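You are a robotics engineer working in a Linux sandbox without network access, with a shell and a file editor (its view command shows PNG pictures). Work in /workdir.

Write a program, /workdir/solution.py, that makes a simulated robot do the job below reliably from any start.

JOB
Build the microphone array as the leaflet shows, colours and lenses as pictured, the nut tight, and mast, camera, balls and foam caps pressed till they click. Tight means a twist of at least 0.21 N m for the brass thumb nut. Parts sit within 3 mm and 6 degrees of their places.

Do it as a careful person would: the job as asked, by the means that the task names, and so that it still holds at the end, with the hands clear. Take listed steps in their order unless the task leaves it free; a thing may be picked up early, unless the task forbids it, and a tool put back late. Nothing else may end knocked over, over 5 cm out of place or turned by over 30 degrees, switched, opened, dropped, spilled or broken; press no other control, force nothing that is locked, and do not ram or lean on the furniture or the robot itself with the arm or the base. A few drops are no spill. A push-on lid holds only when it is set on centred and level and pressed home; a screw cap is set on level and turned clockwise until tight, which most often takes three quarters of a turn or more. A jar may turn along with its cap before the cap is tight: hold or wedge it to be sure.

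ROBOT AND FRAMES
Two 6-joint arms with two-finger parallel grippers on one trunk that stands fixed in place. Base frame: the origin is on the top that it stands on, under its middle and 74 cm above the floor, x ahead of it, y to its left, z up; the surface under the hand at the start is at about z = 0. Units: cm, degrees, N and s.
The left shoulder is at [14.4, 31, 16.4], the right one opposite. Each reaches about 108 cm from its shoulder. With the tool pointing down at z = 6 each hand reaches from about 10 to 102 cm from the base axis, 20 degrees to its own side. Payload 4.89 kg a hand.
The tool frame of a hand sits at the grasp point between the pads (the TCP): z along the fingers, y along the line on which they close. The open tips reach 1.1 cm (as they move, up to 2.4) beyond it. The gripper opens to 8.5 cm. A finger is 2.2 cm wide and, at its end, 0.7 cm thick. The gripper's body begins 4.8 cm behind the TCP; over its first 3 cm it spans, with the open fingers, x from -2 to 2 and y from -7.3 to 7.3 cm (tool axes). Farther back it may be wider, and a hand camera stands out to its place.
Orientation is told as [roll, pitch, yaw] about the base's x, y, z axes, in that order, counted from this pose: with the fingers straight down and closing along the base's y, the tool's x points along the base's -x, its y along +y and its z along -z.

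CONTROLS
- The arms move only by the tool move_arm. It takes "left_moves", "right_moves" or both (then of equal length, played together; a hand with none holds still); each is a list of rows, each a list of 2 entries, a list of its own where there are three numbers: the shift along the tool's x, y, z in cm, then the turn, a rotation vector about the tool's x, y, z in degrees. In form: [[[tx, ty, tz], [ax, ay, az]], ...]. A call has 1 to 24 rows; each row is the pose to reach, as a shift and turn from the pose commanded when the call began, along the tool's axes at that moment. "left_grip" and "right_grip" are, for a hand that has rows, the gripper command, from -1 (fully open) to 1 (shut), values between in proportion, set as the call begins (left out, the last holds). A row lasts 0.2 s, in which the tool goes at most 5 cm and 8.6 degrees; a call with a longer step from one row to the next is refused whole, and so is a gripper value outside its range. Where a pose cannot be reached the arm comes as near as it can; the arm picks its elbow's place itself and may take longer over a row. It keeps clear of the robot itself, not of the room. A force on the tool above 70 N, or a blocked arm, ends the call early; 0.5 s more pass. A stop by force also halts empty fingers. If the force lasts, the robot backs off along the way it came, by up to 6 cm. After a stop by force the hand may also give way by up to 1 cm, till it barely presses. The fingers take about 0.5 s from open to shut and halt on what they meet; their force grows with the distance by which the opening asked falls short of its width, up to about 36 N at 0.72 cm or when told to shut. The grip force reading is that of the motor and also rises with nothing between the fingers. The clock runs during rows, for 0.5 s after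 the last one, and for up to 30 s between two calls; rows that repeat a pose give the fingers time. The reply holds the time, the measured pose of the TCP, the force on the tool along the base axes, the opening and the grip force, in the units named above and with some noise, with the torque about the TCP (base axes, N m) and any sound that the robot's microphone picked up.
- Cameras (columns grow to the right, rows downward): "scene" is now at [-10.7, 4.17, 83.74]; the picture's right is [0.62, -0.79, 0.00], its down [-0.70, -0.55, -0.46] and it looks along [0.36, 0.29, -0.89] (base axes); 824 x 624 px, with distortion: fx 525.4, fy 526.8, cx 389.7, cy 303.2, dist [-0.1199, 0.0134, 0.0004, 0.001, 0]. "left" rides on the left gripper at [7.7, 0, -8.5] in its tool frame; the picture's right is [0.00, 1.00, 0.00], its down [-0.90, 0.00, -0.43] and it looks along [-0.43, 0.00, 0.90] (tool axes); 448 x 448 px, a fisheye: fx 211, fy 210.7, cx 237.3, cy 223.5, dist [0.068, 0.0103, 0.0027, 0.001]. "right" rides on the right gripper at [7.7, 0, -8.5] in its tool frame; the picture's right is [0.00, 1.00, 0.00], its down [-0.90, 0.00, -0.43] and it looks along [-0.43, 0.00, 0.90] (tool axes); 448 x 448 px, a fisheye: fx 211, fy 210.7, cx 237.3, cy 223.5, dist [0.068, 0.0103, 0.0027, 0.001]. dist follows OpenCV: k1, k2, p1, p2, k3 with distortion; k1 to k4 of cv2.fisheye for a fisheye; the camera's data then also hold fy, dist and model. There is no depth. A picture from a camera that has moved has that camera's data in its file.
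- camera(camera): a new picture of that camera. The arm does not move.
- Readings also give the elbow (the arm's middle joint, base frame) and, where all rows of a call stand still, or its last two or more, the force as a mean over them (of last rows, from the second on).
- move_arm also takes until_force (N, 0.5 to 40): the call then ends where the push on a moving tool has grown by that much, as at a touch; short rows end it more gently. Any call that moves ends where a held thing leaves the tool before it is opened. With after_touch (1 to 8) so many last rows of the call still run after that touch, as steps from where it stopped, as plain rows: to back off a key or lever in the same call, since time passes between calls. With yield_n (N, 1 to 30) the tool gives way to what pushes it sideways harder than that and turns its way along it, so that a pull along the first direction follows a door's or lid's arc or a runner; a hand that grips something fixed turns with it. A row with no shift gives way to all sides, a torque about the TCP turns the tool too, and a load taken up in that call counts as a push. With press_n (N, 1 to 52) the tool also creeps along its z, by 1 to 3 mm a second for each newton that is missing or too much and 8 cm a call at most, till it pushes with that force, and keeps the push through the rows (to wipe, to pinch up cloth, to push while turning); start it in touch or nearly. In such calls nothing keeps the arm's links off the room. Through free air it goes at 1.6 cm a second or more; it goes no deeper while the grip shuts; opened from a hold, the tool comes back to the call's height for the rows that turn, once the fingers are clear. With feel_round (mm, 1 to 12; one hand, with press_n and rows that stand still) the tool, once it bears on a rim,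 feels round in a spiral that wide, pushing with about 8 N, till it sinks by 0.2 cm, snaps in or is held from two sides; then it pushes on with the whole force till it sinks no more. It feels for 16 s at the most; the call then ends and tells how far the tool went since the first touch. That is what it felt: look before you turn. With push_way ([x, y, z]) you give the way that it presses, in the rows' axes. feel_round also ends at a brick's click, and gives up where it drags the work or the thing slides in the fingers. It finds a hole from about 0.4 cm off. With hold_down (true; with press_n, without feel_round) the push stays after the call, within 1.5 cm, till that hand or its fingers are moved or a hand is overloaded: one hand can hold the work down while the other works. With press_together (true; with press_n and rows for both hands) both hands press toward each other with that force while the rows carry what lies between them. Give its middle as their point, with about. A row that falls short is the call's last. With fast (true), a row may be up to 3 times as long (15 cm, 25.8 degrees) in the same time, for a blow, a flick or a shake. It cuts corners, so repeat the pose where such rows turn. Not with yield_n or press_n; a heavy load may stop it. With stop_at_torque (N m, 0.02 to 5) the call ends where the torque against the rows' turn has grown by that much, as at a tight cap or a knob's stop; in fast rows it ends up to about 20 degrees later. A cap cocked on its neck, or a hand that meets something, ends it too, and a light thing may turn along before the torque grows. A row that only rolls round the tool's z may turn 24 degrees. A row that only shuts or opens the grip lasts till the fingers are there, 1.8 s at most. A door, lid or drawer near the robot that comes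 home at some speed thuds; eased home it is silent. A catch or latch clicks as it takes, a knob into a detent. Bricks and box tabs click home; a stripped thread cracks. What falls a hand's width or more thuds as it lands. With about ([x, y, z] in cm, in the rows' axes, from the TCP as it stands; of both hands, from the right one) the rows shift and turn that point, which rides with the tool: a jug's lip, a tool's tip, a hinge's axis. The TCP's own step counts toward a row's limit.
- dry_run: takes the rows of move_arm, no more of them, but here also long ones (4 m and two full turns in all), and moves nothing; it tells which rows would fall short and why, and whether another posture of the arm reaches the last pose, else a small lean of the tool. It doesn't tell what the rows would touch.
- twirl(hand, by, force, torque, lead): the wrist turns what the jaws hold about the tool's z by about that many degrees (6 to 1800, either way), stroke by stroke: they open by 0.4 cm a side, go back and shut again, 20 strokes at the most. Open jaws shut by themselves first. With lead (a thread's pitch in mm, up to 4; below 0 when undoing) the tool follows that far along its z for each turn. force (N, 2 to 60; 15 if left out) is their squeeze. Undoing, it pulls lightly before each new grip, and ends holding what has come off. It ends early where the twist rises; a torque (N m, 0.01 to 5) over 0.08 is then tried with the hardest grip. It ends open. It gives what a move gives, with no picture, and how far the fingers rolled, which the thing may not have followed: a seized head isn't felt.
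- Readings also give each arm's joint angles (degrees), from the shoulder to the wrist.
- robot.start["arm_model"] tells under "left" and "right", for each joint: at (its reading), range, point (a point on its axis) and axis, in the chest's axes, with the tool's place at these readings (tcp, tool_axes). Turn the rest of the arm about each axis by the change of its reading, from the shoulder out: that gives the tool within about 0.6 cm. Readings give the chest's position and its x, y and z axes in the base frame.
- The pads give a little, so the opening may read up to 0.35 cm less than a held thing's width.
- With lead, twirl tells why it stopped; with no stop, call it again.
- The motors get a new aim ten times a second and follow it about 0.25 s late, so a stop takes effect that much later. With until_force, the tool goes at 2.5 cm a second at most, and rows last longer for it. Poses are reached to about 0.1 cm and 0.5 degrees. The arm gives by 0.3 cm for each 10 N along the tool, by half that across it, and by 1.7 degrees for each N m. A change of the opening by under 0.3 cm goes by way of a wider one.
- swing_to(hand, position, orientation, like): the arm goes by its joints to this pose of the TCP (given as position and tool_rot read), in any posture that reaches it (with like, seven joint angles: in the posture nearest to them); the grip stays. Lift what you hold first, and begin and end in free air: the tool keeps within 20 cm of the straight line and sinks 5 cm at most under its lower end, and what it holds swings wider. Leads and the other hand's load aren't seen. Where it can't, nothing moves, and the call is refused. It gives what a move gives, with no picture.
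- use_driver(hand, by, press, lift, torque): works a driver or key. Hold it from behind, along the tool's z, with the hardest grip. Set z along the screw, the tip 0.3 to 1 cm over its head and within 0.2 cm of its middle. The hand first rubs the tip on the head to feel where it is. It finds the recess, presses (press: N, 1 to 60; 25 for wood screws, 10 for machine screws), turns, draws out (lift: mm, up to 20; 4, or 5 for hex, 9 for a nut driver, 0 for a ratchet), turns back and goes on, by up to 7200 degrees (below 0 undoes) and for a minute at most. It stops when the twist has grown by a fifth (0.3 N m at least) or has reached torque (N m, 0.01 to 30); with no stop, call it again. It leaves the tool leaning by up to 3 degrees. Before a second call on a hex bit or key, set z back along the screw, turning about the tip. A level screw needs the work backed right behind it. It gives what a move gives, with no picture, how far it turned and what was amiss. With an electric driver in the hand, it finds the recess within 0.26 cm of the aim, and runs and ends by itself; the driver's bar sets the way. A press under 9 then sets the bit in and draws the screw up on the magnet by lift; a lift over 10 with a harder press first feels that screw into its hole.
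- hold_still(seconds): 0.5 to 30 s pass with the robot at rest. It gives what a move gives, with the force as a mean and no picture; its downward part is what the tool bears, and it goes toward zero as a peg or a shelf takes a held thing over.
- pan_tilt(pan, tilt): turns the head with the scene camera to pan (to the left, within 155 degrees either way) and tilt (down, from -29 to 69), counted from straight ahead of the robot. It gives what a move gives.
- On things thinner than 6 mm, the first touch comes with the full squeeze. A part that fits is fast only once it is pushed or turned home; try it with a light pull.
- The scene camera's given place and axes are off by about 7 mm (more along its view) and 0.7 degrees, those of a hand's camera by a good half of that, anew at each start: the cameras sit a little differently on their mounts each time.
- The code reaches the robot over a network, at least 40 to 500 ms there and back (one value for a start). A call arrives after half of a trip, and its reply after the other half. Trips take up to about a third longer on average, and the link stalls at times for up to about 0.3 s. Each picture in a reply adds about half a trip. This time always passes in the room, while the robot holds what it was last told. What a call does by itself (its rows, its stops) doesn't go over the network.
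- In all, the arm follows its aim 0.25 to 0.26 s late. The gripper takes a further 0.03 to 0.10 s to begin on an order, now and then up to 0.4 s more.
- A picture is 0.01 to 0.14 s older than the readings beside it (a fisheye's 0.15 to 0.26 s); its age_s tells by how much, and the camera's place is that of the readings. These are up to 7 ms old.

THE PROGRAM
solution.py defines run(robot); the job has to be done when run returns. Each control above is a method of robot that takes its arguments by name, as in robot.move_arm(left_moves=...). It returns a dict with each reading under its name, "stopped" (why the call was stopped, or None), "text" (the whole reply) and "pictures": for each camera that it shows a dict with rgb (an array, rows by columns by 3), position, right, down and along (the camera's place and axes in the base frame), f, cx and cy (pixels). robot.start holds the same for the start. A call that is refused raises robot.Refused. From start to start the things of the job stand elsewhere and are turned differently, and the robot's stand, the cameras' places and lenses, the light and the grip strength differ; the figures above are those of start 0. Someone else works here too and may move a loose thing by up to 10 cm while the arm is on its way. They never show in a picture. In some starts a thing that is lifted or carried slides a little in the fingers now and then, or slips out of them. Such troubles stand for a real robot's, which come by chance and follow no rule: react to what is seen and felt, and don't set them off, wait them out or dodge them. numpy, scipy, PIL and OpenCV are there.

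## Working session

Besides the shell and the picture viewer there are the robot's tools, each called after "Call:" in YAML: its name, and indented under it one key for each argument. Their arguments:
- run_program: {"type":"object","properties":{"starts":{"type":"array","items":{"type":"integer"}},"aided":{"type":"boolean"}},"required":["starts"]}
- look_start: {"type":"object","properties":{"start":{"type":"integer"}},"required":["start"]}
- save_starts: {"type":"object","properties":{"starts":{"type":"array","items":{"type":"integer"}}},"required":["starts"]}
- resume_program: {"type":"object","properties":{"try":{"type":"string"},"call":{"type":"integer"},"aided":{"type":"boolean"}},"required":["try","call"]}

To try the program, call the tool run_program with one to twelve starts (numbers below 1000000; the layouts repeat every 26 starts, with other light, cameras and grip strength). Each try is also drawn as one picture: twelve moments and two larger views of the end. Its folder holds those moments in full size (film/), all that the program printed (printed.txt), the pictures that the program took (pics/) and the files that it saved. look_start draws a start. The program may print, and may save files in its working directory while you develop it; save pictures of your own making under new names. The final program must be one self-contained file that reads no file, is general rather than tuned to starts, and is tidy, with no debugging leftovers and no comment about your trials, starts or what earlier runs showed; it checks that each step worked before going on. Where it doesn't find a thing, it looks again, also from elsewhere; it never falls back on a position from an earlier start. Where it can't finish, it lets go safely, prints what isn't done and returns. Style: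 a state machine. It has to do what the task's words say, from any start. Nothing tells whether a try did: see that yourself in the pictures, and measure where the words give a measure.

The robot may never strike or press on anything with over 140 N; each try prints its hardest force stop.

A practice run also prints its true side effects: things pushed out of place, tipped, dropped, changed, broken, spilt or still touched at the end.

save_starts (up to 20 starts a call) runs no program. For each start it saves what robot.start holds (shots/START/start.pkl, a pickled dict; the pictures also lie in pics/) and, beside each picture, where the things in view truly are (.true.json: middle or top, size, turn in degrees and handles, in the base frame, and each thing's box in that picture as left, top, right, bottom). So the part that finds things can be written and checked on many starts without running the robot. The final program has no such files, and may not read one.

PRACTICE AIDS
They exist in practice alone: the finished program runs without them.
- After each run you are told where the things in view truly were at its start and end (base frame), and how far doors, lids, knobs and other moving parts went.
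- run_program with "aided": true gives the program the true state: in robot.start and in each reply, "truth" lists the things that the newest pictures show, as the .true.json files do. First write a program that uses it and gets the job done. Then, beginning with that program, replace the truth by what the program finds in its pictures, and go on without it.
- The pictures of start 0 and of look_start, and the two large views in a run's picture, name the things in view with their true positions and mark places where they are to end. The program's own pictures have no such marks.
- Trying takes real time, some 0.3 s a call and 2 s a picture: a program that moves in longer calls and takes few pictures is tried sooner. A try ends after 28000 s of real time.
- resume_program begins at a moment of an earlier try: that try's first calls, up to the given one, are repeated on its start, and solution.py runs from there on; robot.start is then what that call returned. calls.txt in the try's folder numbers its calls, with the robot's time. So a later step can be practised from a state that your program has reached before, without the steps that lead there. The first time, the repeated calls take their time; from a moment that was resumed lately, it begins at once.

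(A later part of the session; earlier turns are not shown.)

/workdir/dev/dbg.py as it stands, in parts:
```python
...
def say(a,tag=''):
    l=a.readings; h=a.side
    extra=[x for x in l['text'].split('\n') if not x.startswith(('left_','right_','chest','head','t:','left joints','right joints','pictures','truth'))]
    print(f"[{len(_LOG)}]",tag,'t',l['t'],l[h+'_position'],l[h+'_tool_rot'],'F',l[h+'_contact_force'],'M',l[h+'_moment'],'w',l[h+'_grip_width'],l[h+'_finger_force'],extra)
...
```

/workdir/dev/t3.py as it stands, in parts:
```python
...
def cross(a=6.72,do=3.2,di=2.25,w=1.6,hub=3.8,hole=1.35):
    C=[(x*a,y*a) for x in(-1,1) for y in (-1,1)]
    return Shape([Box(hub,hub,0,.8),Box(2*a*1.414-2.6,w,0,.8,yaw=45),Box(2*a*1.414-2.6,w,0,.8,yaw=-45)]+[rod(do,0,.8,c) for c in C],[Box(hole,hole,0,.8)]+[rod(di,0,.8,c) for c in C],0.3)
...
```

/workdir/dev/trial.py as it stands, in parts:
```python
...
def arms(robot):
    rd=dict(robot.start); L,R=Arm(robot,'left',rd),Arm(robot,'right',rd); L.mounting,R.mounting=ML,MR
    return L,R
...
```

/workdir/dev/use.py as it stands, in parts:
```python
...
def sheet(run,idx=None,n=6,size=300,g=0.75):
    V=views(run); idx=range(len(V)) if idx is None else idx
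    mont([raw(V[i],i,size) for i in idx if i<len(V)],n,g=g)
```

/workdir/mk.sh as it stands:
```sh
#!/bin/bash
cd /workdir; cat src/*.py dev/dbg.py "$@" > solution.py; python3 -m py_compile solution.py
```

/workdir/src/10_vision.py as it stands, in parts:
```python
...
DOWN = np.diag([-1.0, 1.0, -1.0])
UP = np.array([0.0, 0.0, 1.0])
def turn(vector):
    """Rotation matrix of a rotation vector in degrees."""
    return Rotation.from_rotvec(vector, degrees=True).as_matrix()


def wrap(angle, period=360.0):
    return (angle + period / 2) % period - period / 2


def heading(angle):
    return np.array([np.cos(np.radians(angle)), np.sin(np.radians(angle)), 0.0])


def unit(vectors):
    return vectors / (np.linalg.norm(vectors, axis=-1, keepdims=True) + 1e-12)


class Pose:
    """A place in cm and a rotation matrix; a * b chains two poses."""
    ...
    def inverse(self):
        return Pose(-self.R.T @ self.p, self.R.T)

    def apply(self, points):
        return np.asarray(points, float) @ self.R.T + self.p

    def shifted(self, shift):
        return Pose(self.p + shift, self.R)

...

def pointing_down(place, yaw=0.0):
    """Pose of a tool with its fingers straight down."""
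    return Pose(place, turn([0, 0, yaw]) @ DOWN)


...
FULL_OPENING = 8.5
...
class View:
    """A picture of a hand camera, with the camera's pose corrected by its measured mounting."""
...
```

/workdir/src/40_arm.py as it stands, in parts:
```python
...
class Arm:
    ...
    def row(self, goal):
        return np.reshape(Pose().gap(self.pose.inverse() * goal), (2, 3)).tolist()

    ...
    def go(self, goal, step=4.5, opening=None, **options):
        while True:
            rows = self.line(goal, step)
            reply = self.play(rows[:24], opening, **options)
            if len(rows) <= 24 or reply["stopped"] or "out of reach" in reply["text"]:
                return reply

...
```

View /workdir/m.png

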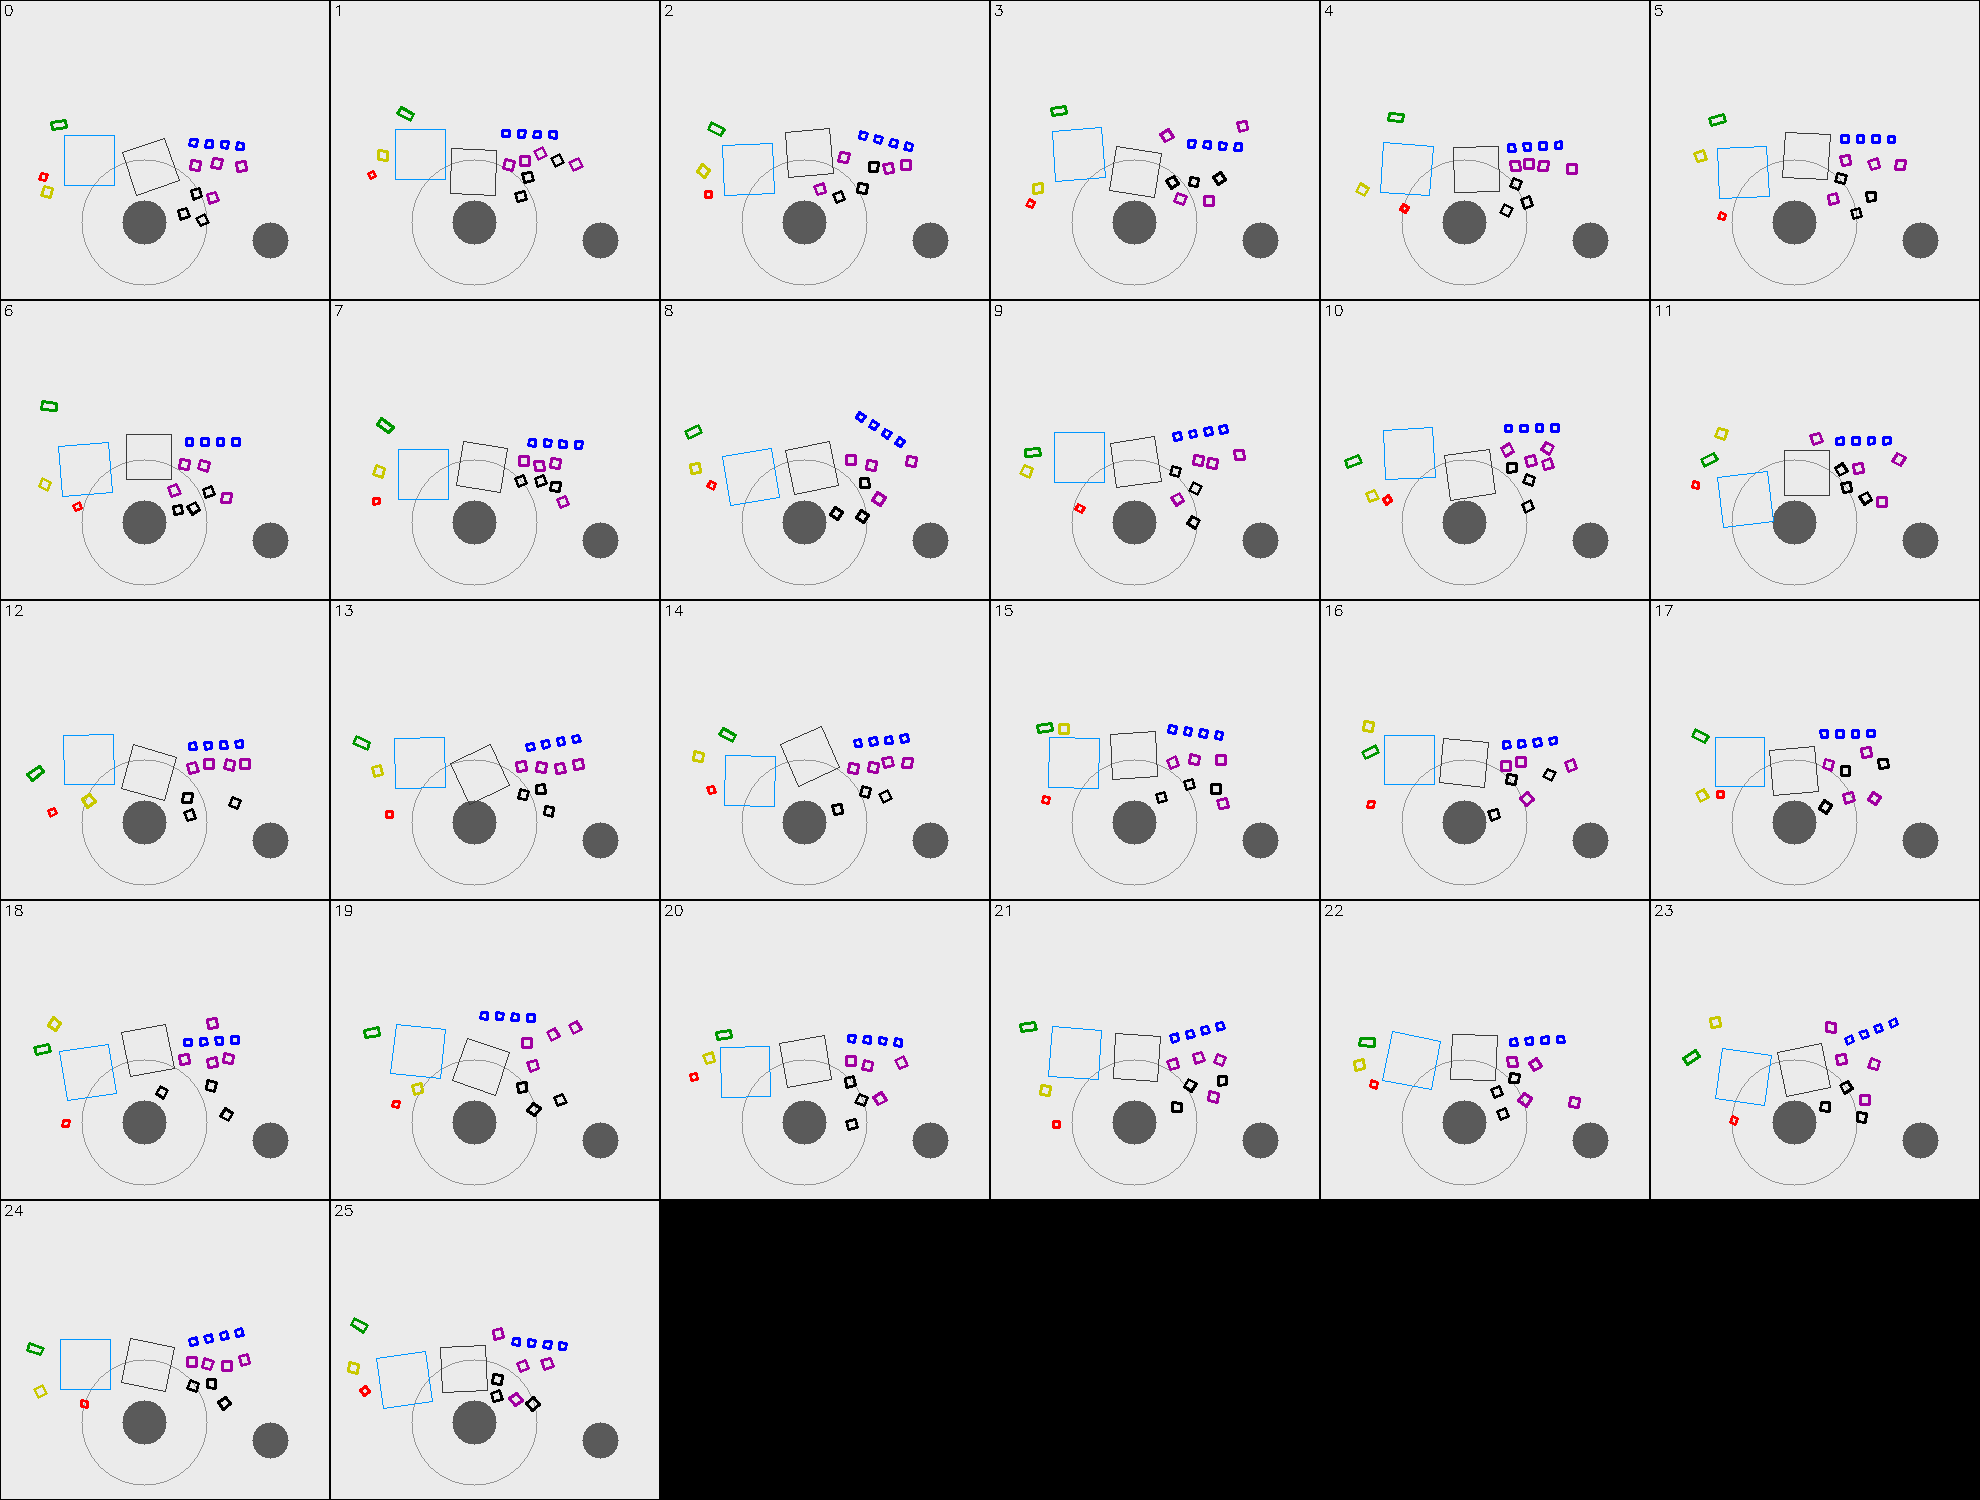

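```bash
cd /workdir; cat > dev/e11.py <<'EOF'
def tool_pose(p,yaw,lean=0): return Pose(p,turn([0,0,yaw])@turn([0,lean,0])@DOWN)
def run(robot):
    L,R=arms(robot)
    R.go(pointing_down([36,-5,45],0)); R.go(pointing_down([30,-55,48],0))
    L.go(pointing_down([33,55,36],0)); L.go(pointing_down([25,72,24],20)); say(L)
    ax=np.array([6,42,0]); seen=set()
    for r in (17.5,19,21,23):
        for z in (2.3,8):
            for lean in (0,15,30):
                out=[]
                for rel in range(-180,180,45):
                    b=70; th=b+np.degrees(np.arcsin(13.4/r)); yaw=th+rel
                    p=ax+r*heading(b)+[0,0,z]
                    R0=turn(lean*heading(b+90))@pointing_down(p,yaw).R
                    g=Pose(p,R0)
                    rows=[L.row(pointing_down([25,72,24],20+wrap(yaw-th)*0.5)),L.row(pointing_down([22,72,z+8],th-40+wrap(yaw-th)*0.95)),L.row(g.shifted([0,0,5])),L.row(g)]
                    rep=robot.dry_run(left_moves=rows); t=rep['text']
                    if t not in seen and len(seen)<12: seen.add(t); print(r,z,lean,rel,t)
                    out.append('.' if 'every row' in t else 'X')
                print(r,z,lean,''.join(out))
    for g in ([20,12,62],[12,8,62],[12,8,70],[6,12,62],[8,18,62]):
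        print(g,robot.dry_run(left_moves=[L.row(pointing_down([36,45,40],0)),L.row(pointing_down([32,18,55],-30)),L.row(pointing_down(g,-50))])['text'])
EOF
./mk.sh dev/trial.py dev/e11.py
```

```text
(no output)
```

Call:
run_program:
  starts: [0]
  aided: true

```text
start 0: the program ran to its end; ended at 18 s after 201 calls; force stops 0; side effects: none; picture: runs/015_start0/film.png
truly, at the start (base frame, cm): array base middle [24.4, 39.7, 3.4], turned -71.0 degrees; white cross middle [26.6, 60.1, 0.4], turned 0.0 degrees; rubber mount middle [24.9, 24.9, 0.9], turned -94.0 degrees; red pencil microphone middle [31.7, 15.1, 3.7], turned -94.0 degrees; rubber mount middle [14.1, 19.1, 0.9], turned -76.0 degrees; yellow pencil microphone middle [32.4, 25.5, 3.7], turned -94.0 degrees; rubber mount middle [25.5, 17.6, 0.9], turned -100.0 degrees; green pencil microphone middle [31.3, 9.9, 3.7], turned -94.0 degrees; rubber mount middle [24.4, 9.4, 0.9], turned -83.0 degrees; blue pencil microphone middle [32.0, 20.3, 3.7], turned -94.0 degrees; square mast middle [21.1, 75.5, 5.3], turned -101.0 degrees; brass thumb nut middle [16.0, 74.3, 0.8], turned -106.0 degrees; stereo camera middle [38.3, 70.4, 1.7], turned -81.0 degrees; round foam cap middle [8.8, 28.8, 1.9], turned -72.0 degrees; round foam cap middle [15.4, 24.5, 1.9], turned -73.0 degrees; round foam cap middle [6.6, 22.5, 1.9], turned -65.0 degrees
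truly, at the end (base frame, cm): array base middle [24.4, 39.7, 3.4], turned -71.0 degrees; white cross middle [26.6, 60.1, 0.4], turned 0.0 degrees; rubber mount middle [24.9, 24.9, 0.9], turned -94.0 degrees; red pencil microphone middle [31.7, 15.1, 3.7], turned -94.0 degrees; rubber mount middle [14.1, 19.1, 0.9], turned -76.0 degrees; yellow pencil microphone middle [32.4, 25.5, 3.7], turned -94.0 degrees; rubber mount middle [25.5, 17.6, 0.9], turned -100.0 degrees; green pencil microphone middle [31.3, 9.9, 3.7], turned -94.0 degrees; rubber mount middle [24.4, 9.4, 0.9], turned -83.0 degrees; blue pencil microphone middle [32.0, 20.3, 3.7], turned -94.0 degrees; square mast middle [21.1, 75.5, 5.3], turned -101.0 degrees; brass thumb nut middle [16.0, 74.3, 0.8], turned -106.0 degrees; stereo camera middle [38.3, 70.4, 1.7], turned -81.0 degrees; round foam cap middle [8.8, 28.8, 1.9], turned -72.0 degrees; round foam cap middle [15.4, 24.5, 1.9], turned -73.0 degrees; round foam cap middle [6.6, 22.5, 1.9], turned -65.0 degrees
rom here; it does with the tool turned by [4.0, 14.0, 0.0] degrees about the base axes)
17.5 2.3 0 0 left hand would fall short: row 3, 4 (row 3: the arm would meet the robot's body; short by 5.4 cm and 13.0 degrees; no clear posture reaches the last pose from here; it does with the tool turned by [-29.0, 8.0, 0.0] degrees about the base axes)
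17.5 2.3 0 45 left hand would fall short: row 3, 4 (row 3: the arm would meet the robot's body; short by 2.1 cm and 5.0 degrees; no clear posture reaches the last pose from here; it does with the tool turned by [-26.0, -15.0, 0.0] degrees about the base axes)
17.5 2.3 0 90 left hand would fall short: row 3, 4 (row 3: joint 6 at its end (1 is at the shoulder); short by 4.4 cm and 78.0 degrees; no clear posture reaches the last pose from here; it does with the tool turned by [4.0, 14.0, 0.0] degrees about the base axes)
17.5 2.3 0 135 left hand would fall short: row 2, 3, 4 (row 2: joint 6 at its end (1 is at the shoulder); short by 3.5 cm and 59.0 degrees; no clear posture reaches the last pose from here; it does with the tool turned by [4.0, 14.0, 0.0] degrees about the base axes)
17.5 2.3 0 XXXXXXXX
17.5 2.3 15 -180 every row is in reach
17.5 2.3 15 0 left hand would fall short: row 3, 4 (row 3: the arm would meet the robot's body; short by 1.1 cm and 3.0 degrees; no clear posture reaches the last pose from here; it does with the tool turned by [-13.0, -7.0, 3.0] degrees about the base axes)
17.5 2.3 15 90 left hand would fall short: row 3, 4 (row 3: joint 6 at its end (1 is at the shoulder); short by 4.5 cm and 80.0 degrees; no clear posture reaches the last pose from here; it does with the tool turned by [13.0, 7.0, -3.0] degrees about the base axes)
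17.5 2.3 15 135 left hand would fall short: row 2, 3, 4 (row 2: joint 6 at its end (1 is at the shoulder); short by 3.5 cm and 59.0 degrees; another posture of the arm reaches the last pose)
17.5 2.3 15 ....X.XX
17.5 2.3 30 ......XX
17.5 8 0 XXXXXXXX
17.5 8 15 ..X.X.XX
17.5 8 30 ......XX
19 2.3 0 XXXXXXXX
19 2.3 15 X.....XX
19 2.3 30 X.....XX
19 8 0 XXXXXXXX
19 8 15 X.....XX
19 8 30 X.....XX
21 2.3 0 XXXXXXXX
21 2.3 15 X......X
21 2.3 30 X......X
21 8 0 X.X.X.XX
21 8 15 X......X
21 8 30 X......X
23 2.3 0 XXXXXXXX
23 2.3 15 X......X
23 2.3 30 X......X
23 8 0 X......X
23 8 15 X......X
23 8 30 X......X
[20, 12, 62] every row is in reach
[12, 8, 62] every row is in reach
[12, 8, 70] every row is in reach
[6, 12, 62] every row is in reach
[8, 18, 62] every row is in reach
```

```bash
cd /workdir; python3 - <<'EOF'
s=open('src/10_vision.py').read()
s=s.replace('''def pointing_down(place, yaw=0.0):
    """Pose of a tool with its fingers straight down."""
    return Pose(place, turn([0, 0, yaw]) @ DOWN)
''','''def pointing_down(place, yaw=0.0, lean=0.0):
    """Pose of a tool with its fingers down; a positive lean, about the closing line, raises the camera's side."""
    return Pose(place, turn([0, 0, yaw]) @ turn([0, lean, 0]) @ DOWN)
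''')
s=s.replace('''def unit(vectors):''','''def bearing(vector):
    return np.degrees(np.arctan2(vector[1], vector[0]))


def unit(vectors):''')
open('src/10_vision.py','w').write(s)
EOF
cat > src/40_arm.py <<'EOF'
# ---------------------------------------------------------------- the arms

STILL = [[0.0, 0.0, 0.0], [0.0, 0.0, 0.0]]
UPPER_ARM, FOREARM, SIDESTEP, WRIST_BACK, WRIST_UP = 42.5, 39.2, 13.4, 10.0, 24.2
ROWS_PER_CALL = 24


class Trouble(Exception):
    """A step did not work out."""


@dataclasses.dataclass
class Posture:
    """Where an arm's joints are for a pose of its tool; swivel and roll are its first and last angle."""

    swivel: float
    roll: float
    stretch: float
    shoulder: np.ndarray
    elbow: np.ndarray
    wrist: list
    across: np.ndarray


class Arm:
    """One arm: moves counted from its measured pose, the gripper and the hand camera."""

    def __init__(self, robot, side, readings):
        self.robot, self.side, self.readings = robot, side, readings
        self.sign = 1 if side == "right" else -1
        self.shoulder = np.add(readings["arm_model"][side]["point"][0], readings["chest position"])
        self.mounting = np.zeros(6)

    def reading(self, name):
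        return self.readings[f"{self.side}_{name}"]

    @property
    def pose(self):
        angles = Rotation.from_euler("xyz", self.reading("tool_rot"), degrees=True)
        return Pose(self.reading("position"), angles.as_matrix() @ DOWN)

    @property
    def opening(self):
        return self.reading("grip_width")

    @property
    def force(self):
        return np.array(self.reading("contact_force"), float)

    def posture(self, tool):
        top = tool.apply([0, 0, -WRIST_UP])
        radius = max(np.linalg.norm((top - self.shoulder)[:2]), SIDESTEP)
        swivel = bearing(top - self.shoulder) - self.sign * np.degrees(np.arcsin(SIDESTEP / radius))
        across = self.sign * heading(swivel + 90)
        outward = unit(np.cross(tool.R[:, 2], heading(swivel + 90)))
        back = top - WRIST_BACK * outward
        first = back - SIDESTEP * across
        stretch = np.linalg.norm(first - self.shoulder)
        way = (first - self.shoulder) / stretch
        along = np.clip((UPPER_ARM**2 - FOREARM**2 + stretch**2) / (2 * stretch), 0, UPPER_ARM)
        elbow = self.shoulder + along * way + np.sqrt(UPPER_ARM**2 - along**2) * np.cross(way, heading(swivel + 90))
        roll = np.degrees(np.arctan2(outward @ tool.R[:, 1], -outward @ tool.R[:, 0]))
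        return Posture(swivel, roll, stretch, self.shoulder, elbow, [first, back, top], across)

    def sweep(self, start, goal, bulge=0.0):
        """Poses from start to goal, round the arm's own axis and within the range of its last joint."""
        first, last = self.posture(start), self.posture(goal)
        spin = (last.swivel - first.swivel) - (last.roll - first.roll)
        rest = Pose(axes=start.R).gap(Pose(axes=turn([0, 0, -spin]) @ goal.R))[3:]
        ends = np.array([pose.p - self.shoulder for pose in (start, goal)])
        polar = np.c_[np.hypot(ends[:, 0], ends[:, 1]), bearing(ends.T), ends[:, 2]]

        def at(share):
            radius, angle, height = polar[0] + share * (polar[1] - polar[0])
            place = self.shoulder + (radius + bulge * np.sin(np.pi * share)) * heading(angle) + height * UP
            return Pose(place, turn([0, 0, share * spin]) @ turn(share * rest) @ start.R)

        samples = np.array([at(share).p for share in np.linspace(0, 1, 21)])
        length = 20 * np.linalg.norm(np.diff(samples, axis=0), axis=1).max()
        count = max(1, int(np.ceil(max(length / 4.2, (abs(spin) + np.linalg.norm(rest)) / 7.5))))
        shares = np.r_[0.5, np.arange(1.5, count), count] / count
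        return [at(share) for share in shares]

    def call(self, control, **arguments):
        reply = getattr(self.robot, control)(**arguments)
        self.readings.update(reply)
        return reply

    def play(self, rows, opening=None, **options):
        options[f"{self.side}_moves"] = rows
        if opening is not None:
            options[f"{self.side}_grip"] = float(np.clip(1 - 2 * opening / FULL_OPENING, -1, 1))
        return self.call("move_arm", **options)

    def row(self, goal):
        return np.reshape(Pose().gap(self.pose.inverse() * goal), (2, 3)).tolist()

    def follow(self, path, opening=None, **options):
        """Pass through the poses in calls of even length; the reply of the last call made."""
        for piece in np.array_split(np.array(path, object), -(-len(path) // (ROWS_PER_CALL - 6))):
            reply = self.play([self.row(pose) for pose in piece], opening, **options)
            if reply["stopped"] or "out of reach" in reply["text"]:
                break
        return reply

    def line(self, goal, step):
        """Rows along the straight way to a pose, gently begun and ended."""
        shift, twist = np.array(self.row(goal))
        count = int(np.ceil(max(np.linalg.norm(shift) / step, np.linalg.norm(twist) / 8.0, 1e-6)))
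        shares = np.arange(1, count + 1) / count
        if count > 2:
            shares = np.r_[0.5, np.arange(1.5, count), count] / count
        return [[(shift * share).tolist(), (twist * share).tolist()] for share in shares]

    def go(self, goal, step=4.5, opening=None, **options):
        while True:
            rows = self.line(goal, step)
            reply = self.play(rows[:ROWS_PER_CALL], opening, **options)
            if len(rows) <= ROWS_PER_CALL or reply["stopped"] or "out of reach" in reply["text"]:
                return reply

    def shift(self, shift, step=2.0, **options):
        """Move straight without correcting the tool's turn."""
        return self.go(self.pose.shifted(shift), step, **options)

    def align(self, goal, slack=0.04):
        """Take out what is left between the measured pose and the goal."""
        for _ in range(4):
            gap = self.pose.gap(goal)
            if np.linalg.norm(gap[:3]) < slack and np.linalg.norm(gap[3:]) < 0.3:
                break
            self.play(self.line(goal, 1.0) + [self.row(goal)] * 2)

    def set_opening(self, opening):
        return self.play([STILL], opening)

    def rest(self, seconds=0.6):
        return self.call("hold_still", seconds=seconds)

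    def look(self):
        self.rest()
        picture = self.call("camera", camera=self.side)["pictures"][self.side]
        return View(picture, self.mounting, self.pose, self.opening)
EOF
cat > dev/e12.py <<'EOF'
def hop(A,x,y,z,yaw,h=0):
    g=pointing_down([x,y,z],yaw); h=max(h,z,A.pose.p[2])
    up=lambda p:Pose([*p.p[:2],h],p.R)
    path=A.sweep(A.pose,up(A.pose))*int(h>A.pose.p[2]+0.5)+A.sweep(up(A.pose),up(g))+A.sweep(up(g),g)*int(h>z+0.5)
    r=A.follow(path)
    if r['stopped'] or 'out of reach' in r['text']: say(A,'TROUBLE %s'%[x,y,z,yaw])
def run(robot):
    rd=dict(robot.start); L,R=Arm(robot,'left',rd),Arm(robot,'right',rd)
    L.shift([0,0,36-L.pose.p[2]],4); hop(R,30,-55,48,0)
    for p in ((44,62,33,150),(32,62,22,20),(32,79,22,0),(28,74,22,160),(22,76,22,90),(12,78,22,60),(20,76,22,-40)):
        hop(L,*p); L.look()
    hop(L,34,45,34,0)
    for p in ((50,-10,24,0),(46,-14,14,-90),(44,-12,16,110),(52,-12,12,0)):
        hop(L,*p); L.look()
    hop(L,34,5,45,-30); hop(L,12,8,64,-55)
    print(L.reading('joint angles'),L.posture(L.pose))
    for p in ((52,-14,24,0),(46,-14,14,-90),(44,-12,16,170),(52,-10,13,80),(34,0,22,0),(22,4,22,30),(32,18,22,0),(22,20,22,100),(20,26,22,160),(31,34,22,0),(28,38,22,-80),(44,38,33,170),(44,16,33,180)):
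        hop(R,*p); R.look()
    print(R.reading('joint angles'),R.posture(R.pose),R.reading('elbow'))
    R.set_opening(0); R.rest(); L.set_opening(0); L.rest(); print('grip',L.reading('finger_force'),R.reading('finger_force'))
EOF
./mk.sh dev/e12.py
```

```text
(no output)
```

Call:
run_program:
  starts: [0,1,8,11]
  aided: true

```text
start 0: the program ran to its end; ended at 149 s after 91 calls; force stops 0; side effects: none; picture: runs/016_start0/film.png
truly, at the start (base frame, cm): array base middle [24.4, 39.7, 3.4], turned -71.0 degrees; white cross middle [26.6, 60.1, 0.4], turned 0.0 degrees; rubber mount middle [24.9, 24.9, 0.9], turned -94.0 degrees; red pencil microphone middle [31.7, 15.1, 3.7], turned -94.0 degrees; rubber mount middle [14.1, 19.1, 0.9], turned -76.0 degrees; yellow pencil microphone middle [32.4, 25.5, 3.7], turned -94.0 degrees; rubber mount middle [25.5, 17.6, 0.9], turned -100.0 degrees; green pencil microphone middle [31.3, 9.9, 3.7], turned -94.0 degrees; rubber mount middle [24.4, 9.4, 0.9], turned -83.0 degrees; blue pencil microphone middle [32.0, 20.3, 3.7], turned -94.0 degrees; square mast middle [21.1, 75.5, 5.3], turned -101.0 degrees; brass thumb nut middle [16.0, 74.3, 0.8], turned -106.0 degrees; stereo camera middle [38.3, 70.4, 1.7], turned -81.0 degrees; round foam cap middle [8.8, 28.8, 1.9], turned -72.0 degrees; round foam cap middle [15.4, 24.5, 1.9], turned -73.0 degrees; round foam cap middle [6.6, 22.5, 1.9], turned -65.0 degrees
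truly, at the end (base frame, cm): array base middle [24.4, 39.7, 3.4], turned -71.0 degrees; white cross middle [26.6, 60.1, 0.4], turned 0.0 degrees; rubber mount middle [24.9, 24.9, 0.9], turned -94.0 degrees; red pencil microphone middle [31.7, 15.1, 3.7], turned -94.0 degrees; rubber mount middle [14.1, 19.1, 0.9], turned -76.0 degrees; yellow pencil microphone middle [32.4, 25.5, 3.7], turned -94.0 degrees; rubber mount middle [25.5, 17.6, 0.9], turned -100.0 degrees; green pencil microphone middle [31.3, 9.9, 3.7], turned -94.0 degrees; rubber mount middle [24.4, 9.4, 0.9], turned -83.0 degrees; blue pencil microphone middle [32.0, 20.3, 3.7], turned -94.0 degrees; square mast middle [21.1, 75.5, 5.3], turned -101.0 degrees; brass thumb nut middle [16.0, 74.3, 0.8], turned -106.0 degrees; stereo camera middle [38.3, 70.4, 1.7], turned -81.0 degrees; round foam cap middle [8.8, 28.8, 1.9], turned -72.0 degrees; round foam cap middle [15.4, 24.5, 1.9], turned -73.0 degrees; round foam cap middle [6.6, 22.5, 1.9], turned -65.0 degrees
[57.6, -4.9, 0.0, 45.9, 40.7, 90.4, 2.4] Posture(swivel=np.float64(-57.62995072366981), roll=np.float64(-2.429972835337615), stretch=np.float64(75.23250332651648), shoulder=array([ 6.  , 42.01, 16.4 ]), elbow=array([ 4.06, 45.07, 58.75]), wrist=[array([17.85, 23.32, 88.3 ]), array([ 6.53, 16.15, 88.3 ]), array([11.88,  7.7 , 88.25])], across=array([-0.84, -0.54, -0.  ]))
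[22] TROUBLE [44, 38, 33, 170] t 141.0 [28.0, 37.81, 31.43] [-0.1, 0.2, -79.8] F [-0.1, -0.6, 0.0] M [-0.02, 0.01, 0.02] w 8.52 0.1 ['right hand out of reach, approached as far as the arm can: row 4 (row 4: joint 3 at its end (1 is at the shoulder); short by 1.6 cm and 0.0 degrees)']
[23] TROUBLE [44, 16, 33, 180] t 143.2 [27.93, 37.67, 32.14] [0.1, 0.5, -79.8] F [-0.1, 0.5, 0.2] M [0.01, -0.02, 0.01] w 8.52 0.0 ['right hand out of reach, approached as far as the arm can: row 2 (row 2: joint 3 at its end (1 is at the shoulder); short by 0.9 cm and 0.0 degrees)']
[65.2, 60.2, 0.0, 1.2, 61.9, 89.8, 145.0] Posture(swivel=np.float64(65.213713200863), roll=np.float64(145.014983972572), stretch=np.float64(81.70034645553629), shoulder=array([  6.  , -41.99,  16.4 ]), elbow=array([21.55, -8.31, 37.13]), wrist=[array([35.9 , 22.76, 56.26]), array([23.73, 28.38, 56.26]), array([27.93, 37.45, 56.34])], across=array([-0.91,  0.42,  0.  ])) [20.88, -7.99, 37.43]
grip 28.7 29.1

start 1: the program ran to its end; ended at 158 s after 91 calls; force stops 0; side effects: none; picture: runs/016_start1/film.png
truly, at the start (base frame, cm): array base middle [22.7, 42.1, 3.4], turned -92.0 degrees; white cross middle [28.6, 59.8, 0.4], turned 0.0 degrees; rubber mount middle [26.4, 25.1, 0.9], turned -91.0 degrees; red pencil microphone middle [35.2, 20.9, 3.7], turned -91.0 degrees; rubber mount middle [25.0, 30.3, 0.9], turned -102.0 degrees; yellow pencil microphone middle [35.5, 31.3, 3.7], turned -91.0 degrees; rubber mount middle [28.9, 19.8, 0.9], turned -61.0 degrees; green pencil microphone middle [35.1, 15.7, 3.7], turned -91.0 degrees; rubber mount middle [25.2, 8.0, 0.9], turned -64.0 degrees; blue pencil microphone middle [35.3, 26.1, 3.7], turned -91.0 degrees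; square mast middle [21.7, 76.0, 5.3], turned -70.0 degrees; brass thumb nut middle [28.2, 72.4, 0.8], turned -93.0 degrees; stereo camera middle [42.0, 64.7, 1.7], turned -121.0 degrees; round foam cap middle [14.5, 26.4, 1.9], turned -77.0 degrees; round foam cap middle [20.9, 24.0, 1.9], turned -78.0 degrees; round foam cap middle [26.6, 14.1, 1.9], turned -63.0 degrees
truly, at the end (base frame, cm): array base middle [22.7, 42.1, 3.4], turned -92.0 degrees; white cross middle [28.6, 59.8, 0.4], turned 0.0 degrees; rubber mount middle [26.4, 25.1, 0.9], turned -91.0 degrees; red pencil microphone middle [35.2, 20.9, 3.7], turned -91.0 degrees; rubber mount middle [25.0, 30.3, 0.9], turned -102.0 degrees; yellow pencil microphone middle [35.5, 31.3, 3.7], turned -91.0 degrees; rubber mount middle [28.9, 19.8, 0.9], turned -61.0 degrees; green pencil microphone middle [35.1, 15.7, 3.7], turned -91.0 degrees; rubber mount middle [25.2, 8.0, 0.9], turned -64.0 degrees; blue pencil microphone middle [35.3, 26.1, 3.7], turned -91.0 degrees; square mast middle [21.7, 76.0, 5.3], turned -70.0 degrees; brass thumb nut middle [28.2, 72.4, 0.8], turned -93.0 degrees; stereo camera middle [42.0, 64.7, 1.7], turned -121.0 degrees; round foam cap middle [14.5, 26.4, 1.9], turned -77.0 degrees; round foam cap middle [20.9, 24.0, 1.9], turned -78.0 degrees; round foam cap middle [26.6, 14.1, 1.9], turned -63.0 degrees
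[58.1, -4.5, 0.0, 45.3, 40.4, 90.4, 3.0] Posture(swivel=np.float64(-58.09183482906916), roll=np.float64(-2.9918272216914725), stretch=np.float64(75.40796810310822), shoulder=array([ 6.01, 42.  , 16.41]), elbow=array([ 4.24, 44.85, 58.78]), wrist=[array([17.77, 23.12, 88.46]), array([ 6.39, 16.03, 88.46]), array([11.68,  7.54, 88.39])], across=array([-0.85, -0.53, -0.  ]))
[22] TROUBLE [44, 38, 33, 170] t 148.9 [28.03, 37.93, 31.36] [0.2, 0.2, -79.8] F [0.0, -0.3, -0.3] M [0.02, 0.02, -0.06] w 8.53 0.1 ['right hand out of reach, approached as far as the arm can: row 4 (row 4: joint 3 at its end (1 is at the shoulder); short by 1.5 cm and 0.0 degrees)']
[23] TROUBLE [44, 16, 33, 180] t 151.4 [27.94, 37.7, 32.08] [0.0, 0.6, -80.1] F [-0.1, -0.7, 0.4] M [0.01, -0.02, -0.03] w 8.53 0.0 ['right hand out of reach, approached as far as the arm can: row 2 (row 2: joint 3 at its end (1 is at the shoulder); short by 1.0 cm and 0.0 degrees)']
[65.2, 60.3, 0.0, 1.1, 61.9, 89.7, 145.3] Posture(swivel=np.float64(65.1784655168544), roll=np.float64(145.27993630348246), stretch=np.float64(81.68230711901217), shoulder=array([  6.01, -42.  ,  16.41]), elbow=array([21.42, -8.69, 37.85]), wrist=[array([35.96, 22.75, 56.19]), array([23.8 , 28.37, 56.19]), array([27.99, 37.45, 56.28])], across=array([-0.91,  0.42,  0.  ])) [20.91, -7.97, 37.49]
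grip 29.2 29.8

start 8: the program ran to its end; ended at 159 s after 91 calls; force stops 0; side effects: none; picture: runs/016_start8/film.png
truly, at the start (base frame, cm): array base middle [24.1, 39.3, 3.4], turned -78.0 degrees; white cross middle [21.0, 59.6, 0.4], turned 9.0 degrees; rubber mount middle [26.7, 26.4, 0.9], turned -90.0 degrees; red pencil microphone middle [35.4, 14.4, 3.7], turned -123.0 degrees; rubber mount middle [24.9, 19.6, 0.9], turned -95.0 degrees; yellow pencil microphone middle [41.0, 23.1, 3.7], turned -123.0 degrees; rubber mount middle [13.7, 17.0, 0.9], turned -124.0 degrees; green pencil microphone middle [32.6, 10.0, 3.7], turned -123.0 degrees; rubber mount middle [26.1, 6.2, 0.9], turned -93.0 degrees; blue pencil microphone middle [38.2, 18.8, 3.7], turned -123.0 degrees; square mast middle [18.3, 72.7, 5.3], turned -116.0 degrees; brass thumb nut middle [23.8, 78.1, 0.8], turned -84.0 degrees; stereo camera middle [36.0, 78.8, 1.7], turned -65.0 degrees; round foam cap middle [8.8, 31.2, 1.9], turned -123.0 degrees; round foam cap middle [7.8, 22.6, 1.9], turned -124.0 degrees; round foam cap middle [19.0, 21.8, 1.9], turned -89.0 degrees
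truly, at the end (base frame, cm): array base middle [24.1, 39.3, 3.4], turned -78.0 degrees; white cross middle [21.0, 59.6, 0.4], turned 9.0 degrees; rubber mount middle [26.7, 26.4, 0.9], turned -90.0 degrees; rubber mount middle [24.9, 19.6, 0.9], turned -95.0 degrees; yellow pencil microphone middle [41.0, 23.1, 3.7], turned -123.0 degrees; rubber mount middle [13.7, 17.0, 0.9], turned -124.0 degrees; green pencil microphone middle [32.6, 10.0, 3.7], turned -123.0 degrees; rubber mount middle [26.1, 6.2, 0.9], turned -93.0 degrees; blue pencil microphone middle [38.2, 18.8, 3.7], turned -123.0 degrees; square mast middle [18.3, 72.7, 5.3], turned -116.0 degrees; brass thumb nut middle [23.8, 78.1, 0.8], turned -84.0 degrees; stereo camera middle [36.0, 78.8, 1.7], turned -65.0 degrees; round foam cap middle [8.8, 31.2, 1.9], turned -123.0 degrees; round foam cap middle [7.8, 22.6, 1.9], turned -124.0 degrees; round foam cap middle [19.0, 21.8, 1.9], turned -89.0 degrees; round foam cap middle [19.9, 10.5, 1.9], turned -81.0 degrees
[57.4, -5.1, 0.0, 45.8, 40.4, 90.1, 2.5] Posture(swivel=np.float64(-57.316236209802994), roll=np.float64(-2.4162245620575087), stretch=np.float64(75.2256394717368), shoulder=array([ 6.  , 42.  , 16.41]), elbow=array([ 3.91, 45.26, 58.73]), wrist=[array([17.72, 23.73, 88.44]), array([ 6.44, 16.49, 88.44]), array([11.84,  8.08, 88.4 ])], across=array([-0.84, -0.54, -0.  ]))
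[22] TROUBLE [44, 38, 33, 170] t 149.6 [27.82, 37.75, 31.99] [0.2, 0.4, -80.2] F [0.3, 0.1, 0.6] M [0.01, -0.01, 0.02] w 8.52 0.0 ['right hand out of reach, approached as far as the arm can: row 4 (row 4: joint 3 at its end (1 is at the shoulder); short by 1.0 cm and 0.0 degrees)']
[23] TROUBLE [44, 16, 33, 180] t 152.1 [27.84, 37.66, 32.43] [0.4, 0.7, -80.1] F [1.5, -0.2, 0.3] M [0.01, -0.01, -0.01] w 8.52 0.1 ['right hand out of reach, approached as far as the arm can: row 2 (row 2: joint 3 at its end (1 is at the shoulder); short by 0.6 cm and 0.0 degrees)']
[65.3, 59.9, 0.0, 1.6, 62.2, 90.0, 145.5] Posture(swivel=np.float64(65.32905274500519), roll=np.float64(145.53120893239466), stretch=np.float64(81.71276506254485), shoulder=array([  6.  , -42.  ,  16.41]), elbow=array([21.46, -8.35, 37.26]), wrist=[array([35.72, 22.7 , 56.5 ]), array([23.54, 28.3 , 56.5 ]), array([27.72, 37.38, 56.63])], across=array([-0.91,  0.42,  0.  ])) [20.7, -8.3, 37.78]
grip 20.4 19.5

start 11: the program ran to its end; ended at 172 s after 91 calls; force stops 0; side effects: none; picture: runs/016_start11/film.png
truly, at the start (base frame, cm): array base middle [22.5, 37.8, 3.4], turned -90.0 degrees; white cross middle [13.5, 58.2, 0.4], turned 7.0 degrees; rubber mount middle [33.7, 34.5, 0.9], turned -73.0 degrees; red pencil microphone middle [33.1, 16.2, 3.7], turned -89.0 degrees; rubber mount middle [23.8, 20.5, 0.9], turned -82.0 degrees; yellow pencil microphone middle [32.9, 26.6, 3.7], turned -89.0 degrees; rubber mount middle [12.7, 12.6, 0.9], turned -89.0 degrees; green pencil microphone middle [33.1, 11.0, 3.7], turned -89.0 degrees; rubber mount middle [26.9, 7.0, 0.9], turned -117.0 degrees; blue pencil microphone middle [33.0, 21.4, 3.7], turned -89.0 degrees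; square mast middle [18.4, 74.8, 5.3], turned -98.0 degrees; brass thumb nut middle [35.4, 66.2, 0.8], turned -107.0 degrees; stereo camera middle [26.8, 70.3, 1.7], turned -62.0 degrees; round foam cap middle [23.4, 26.2, 1.9], turned -59.0 degrees; round foam cap middle [17.5, 24.4, 1.9], turned -82.0 degrees; round foam cap middle [13.9, 18.1, 1.9], turned -61.0 degrees
truly, at the end (base frame, cm): array base middle [22.5, 37.8, 3.4], turned -90.0 degrees; white cross middle [13.5, 58.2, 0.4], turned 7.0 degrees; rubber mount middle [33.7, 34.5, 0.9], turned -73.0 degrees; red pencil microphone middle [33.1, 16.2, 3.7], turned -89.0 degrees; rubber mount middle [23.8, 20.5, 0.9], turned -82.0 degrees; yellow pencil microphone middle [32.9, 26.6, 3.7], turned -89.0 degrees; rubber mount middle [12.7, 12.6, 0.9], turned -89.0 degrees; green pencil microphone middle [33.1, 11.0, 3.7], turned -89.0 degrees; rubber mount middle [26.9, 7.0, 0.9], turned -117.0 degrees; blue pencil microphone middle [33.0, 21.4, 3.7], turned -89.0 degrees; square mast middle [18.4, 74.8, 5.3], turned -98.0 degrees; brass thumb nut middle [35.4, 66.2, 0.8], turned -107.0 degrees; stereo camera middle [26.8, 70.3, 1.7], turned -62.0 degrees; round foam cap middle [23.4, 26.2, 1.9], turned -59.0 degrees; round foam cap middle [17.5, 24.4, 1.9], turned -82.0 degrees; round foam cap middle [13.9, 18.1, 1.9], turned -61.0 degrees
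[57.3, -5.0, 0.0, 45.7, 40.6, 90.2, 2.0] Posture(swivel=np.float64(-57.28537649794726), roll=np.float64(-1.9853851434702559), stretch=np.float64(75.27682297383812), shoulder=array([ 5.98, 41.99, 16.39]), elbow=array([ 3.96, 45.14, 58.73]), wrist=[array([17.78, 23.61, 88.43]), array([ 6.51, 16.37, 88.43]), array([11.91,  7.96, 88.41])], across=array([-0.84, -0.54, -0.  ]))
[22] TROUBLE [44, 38, 33, 170] t 161.7 [27.9, 38.02, 31.32] [0.0, 0.4, -79.9] F [0.5, 0.0, 0.4] M [-0.05, 0.0, 0.05] w 8.53 0.1 ['right hand out of reach, approached as far as the arm can: row 4 (row 4: joint 3 at its end (1 is at the shoulder); short by 1.7 cm and 0.0 degrees)']
[23] TROUBLE [44, 16, 33, 180] t 164.6 [27.86, 37.81, 32.0] [0.1, 0.6, -79.9] F [0.4, 0.4, 0.3] M [0.0, 0.02, 0.01] w 8.53 0.1 ['right hand out of reach, approached as far as the arm can: row 2 (row 2: joint 3 at its end (1 is at the shoulder); short by 0.9 cm and 0.0 degrees)']
[65.3, 60.4, 0.0, 1.1, 62.1, 89.7, 145.2] Posture(swivel=np.float64(65.27316389269845), roll=np.float64(145.17493731835054), stretch=np.float64(81.71236435680663), shoulder=array([  5.98, -42.01,  16.39]), elbow=array([21.52, -8.27, 37.05]), wrist=[array([35.85, 22.86, 56.1 ]), array([23.68, 28.46, 56.1 ]), array([27.86, 37.54, 56.2 ])], across=array([-0.91,  0.42,  0.  ])) [21.05, -8.27, 37.46]
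grip 11.9 16.8
```

```bash
cd /workdir; cat runs/016*/printed.txt; python3 -c "
from dev.use import *
sheet(18,None,6,330)"
```

```text
[57.6, -4.9, 0.0, 45.9, 40.7, 90.4, 2.4] Posture(swivel=np.float64(-57.62995072366981), roll=np.float64(-2.429972835337615), stretch=np.float64(75.23250332651648), shoulder=array([ 6.  , 42.01, 16.4 ]), elbow=array([ 4.06, 45.07, 58.75]), wrist=[array([17.85, 23.32, 88.3 ]), array([ 6.53, 16.15, 88.3 ]), array([11.88,  7.7 , 88.25])], across=array([-0.84, -0.54, -0.  ]))
[22] TROUBLE [44, 38, 33, 170] t 141.0 [28.0, 37.81, 31.43] [-0.1, 0.2, -79.8] F [-0.1, -0.6, 0.0] M [-0.02, 0.01, 0.02] w 8.52 0.1 ['right hand out of reach, approached as far as the arm can: row 4 (row 4: joint 3 at its end (1 is at the shoulder); short by 1.6 cm and 0.0 degrees)']
[23] TROUBLE [44, 16, 33, 180] t 143.2 [27.93, 37.67, 32.14] [0.1, 0.5, -79.8] F [-0.1, 0.5, 0.2] M [0.01, -0.02, 0.01] w 8.52 0.0 ['right hand out of reach, approached as far as the arm can: row 2 (row 2: joint 3 at its end (1 is at the shoulder); short by 0.9 cm and 0.0 degrees)']
[65.2, 60.2, 0.0, 1.2, 61.9, 89.8, 145.0] Posture(swivel=np.float64(65.213713200863), roll=np.float64(145.014983972572), stretch=np.float64(81.70034645553629), shoulder=array([  6.  , -41.99,  16.4 ]), elbow=array([21.55, -8.31, 37.13]), wrist=[array([35.9 , 22.76, 56.26]), array([23.73, 28.38, 56.26]), array([27.93, 37.45, 56.34])], across=array([-0.91,  0.42,  0.  ])) [20.88, -7.99, 37.43]
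grip 28.7 29.1
[58.1, -4.5, 0.0, 45.3, 40.4, 90.4, 3.0] Posture(swivel=np.float64(-58.09183482906916), roll=np.float64(-2.9918272216914725), stretch=np.float64(75.40796810310822), shoulder=array([ 6.01, 42.  , 16.41]), elbow=array([ 4.24, 44.85, 58.78]), wrist=[array([17.77, 23.12, 88.46]), array([ 6.39, 16.03, 88.46]), array([11.68,  7.54, 88.39])], across=array([-0.85, -0.53, -0.  ]))
[22] TROUBLE [44, 38, 33, 170] t 148.9 [28.03, 37.93, 31.36] [0.2, 0.2, -79.8] F [0.0, -0.3, -0.3] M [0.02, 0.02, -0.06] w 8.53 0.1 ['right hand out of reach, approached as far as the arm can: row 4 (row 4: joint 3 at its end (1 is at the shoulder); short by 1.5 cm and 0.0 degrees)']
[23] TROUBLE [44, 16, 33, 180] t 151.4 [27.94, 37.7, 32.08] [0.0, 0.6, -80.1] F [-0.1, -0.7, 0.4] M [0.01, -0.02, -0.03] w 8.53 0.0 ['right hand out of reach, approached as far as the arm can: row 2 (row 2: joint 3 at its end (1 is at the shoulder); short by 1.0 cm and 0.0 degrees)']
[65.2, 60.3, 0.0, 1.1, 61.9, 89.7, 145.3] Posture(swivel=np.float64(65.1784655168544), roll=np.float64(145.27993630348246), stretch=np.float64(81.68230711901217), shoulder=array([  6.01, -42.  ,  16.41]), elbow=array([21.42, -8.69, 37.85]), wrist=[array([35.96, 22.75, 56.19]), array([23.8 , 28.37, 56.19]), array([27.99, 37.45, 56.28])], across=array([-0.91,  0.42,  0.  ])) [20.91, -7.97, 37.49]
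grip 29.2 29.8
[57.3, -5.0, 0.0, 45.7, 40.6, 90.2, 2.0] Posture(swivel=np.float64(-57.28537649794726), roll=np.float64(-1.9853851434702559), stretch=np.float64(75.27682297383812), shoulder=array([ 5.98, 41.99, 16.39]), elbow=array([ 3.96, 45.14, 58.73]), wrist=[array([17.78, 23.61, 88.43]), array([ 6.51, 16.37, 88.43]), array([11.91,  7.96, 88.41])], across=array([-0.84, -0.54, -0.  ]))
[22] TROUBLE [44, 38, 33, 170] t 161.7 [27.9, 38.02, 31.32] [0.0, 0.4, -79.9] F [0.5, 0.0, 0.4] M [-0.05, 0.0, 0.05] w 8.53 0.1 ['right hand out of reach, approached as far as the arm can: row 4 (row 4: joint 3 at its end (1 is at the shoulder); short by 1.7 cm and 0.0 degrees)']
[23] TROUBLE [44, 16, 33, 180] t 164.6 [27.86, 37.81, 32.0] [0.1, 0.6, -79.9] F [0.4, 0.4, 0.3] M [0.0, 0.02, 0.01] w 8.53 0.1 ['right hand out of reach, approached as far as the arm can: row 2 (row 2: joint 3 at its end (1 is at the shoulder); short by 0.9 cm and 0.0 degrees)']
[65.3, 60.4, 0.0, 1.1, 62.1, 89.7, 145.2] Posture(swivel=np.float64(65.27316389269845), roll=np.float64(145.17493731835054), stretch=np.float64(81.71236435680663), shoulder=array([  5.98, -42.01,  16.39]), elbow=array([21.52, -8.27, 37.05]), wrist=[array([35.85, 22.86, 56.1 ]), array([23.68, 28.46, 56.1 ]), array([27.86, 37.54, 56.2 ])], across=array([-0.91,  0.42,  0.  ])) [21.05, -8.27, 37.46]
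grip 11.9 16.8
[57.4, -5.1, 0.0, 45.8, 40.4, 90.1, 2.5] Posture(swivel=np.float64(-57.316236209802994), roll=np.float64(-2.4162245620575087), stretch=np.float64(75.2256394717368), shoulder=array([ 6.  , 42.  , 16.41]), elbow=array([ 3.91, 45.26, 58.73]), wrist=[array([17.72, 23.73, 88.44]), array([ 6.44, 16.49, 88.44]), array([11.84,  8.08, 88.4 ])], across=array([-0.84, -0.54, -0.  ]))
[22] TROUBLE [44, 38, 33, 170] t 149.6 [27.82, 37.75, 31.99] [0.2, 0.4, -80.2] F [0.3, 0.1, 0.6] M [0.01, -0.01, 0.02] w 8.52 0.0 ['right hand out of reach, approached as far as the arm can: row 4 (row 4: joint 3 at its end (1 is at the shoulder); short by 1.0 cm and 0.0 degrees)']
[23] TROUBLE [44, 16, 33, 180] t 152.1 [27.84, 37.66, 32.43] [0.4, 0.7, -80.1] F [1.5, -0.2, 0.3] M [0.01, -0.01, -0.01] w 8.52 0.1 ['right hand out of reach, approached as far as the arm can: row 2 (row 2: joint 3 at its end (1 is at the shoulder); short by 0.6 cm and 0.0 degrees)']
[65.3, 59.9, 0.0, 1.6, 62.2, 90.0, 145.5] Posture(swivel=np.float64(65.32905274500519), roll=np.float64(145.53120893239466), stretch=np.float64(81.71276506254485), shoulder=array([  6.  , -42.  ,  16.41]), elbow=array([21.46, -8.35, 37.26]), wrist=[array([35.72, 22.7 , 56.5 ]), array([23.54, 28.3 , 56.5 ]), array([27.72, 37.38, 56.63])], across=array([-0.91,  0.42,  0.  ])) [20.7, -8.3, 37.78]
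grip 20.4 19.5Traceback (most recent call last):
  File "<string>", line 3, in <module>
    sheet(18,None,6,330)
    ~~~~~^^^^^^^^^^^^^^^
  File "/workdir/dev/use.py", line 38, in sheet
    V=views(run); idx=range(len(V)) if idx is None else idx
  File "/workdir/dev/use.py", line 23, in views
    with open(glob.glob(f'/workdir/runs/{run:03d}_*/views.pkl')[0],'rb') as f:
              ~~~~~~~~~~~~~~~~~~~~~~~~~~~~~~~~~~~~~~~~~~~~~~~~~^^^
IndexError: list index out of range
```

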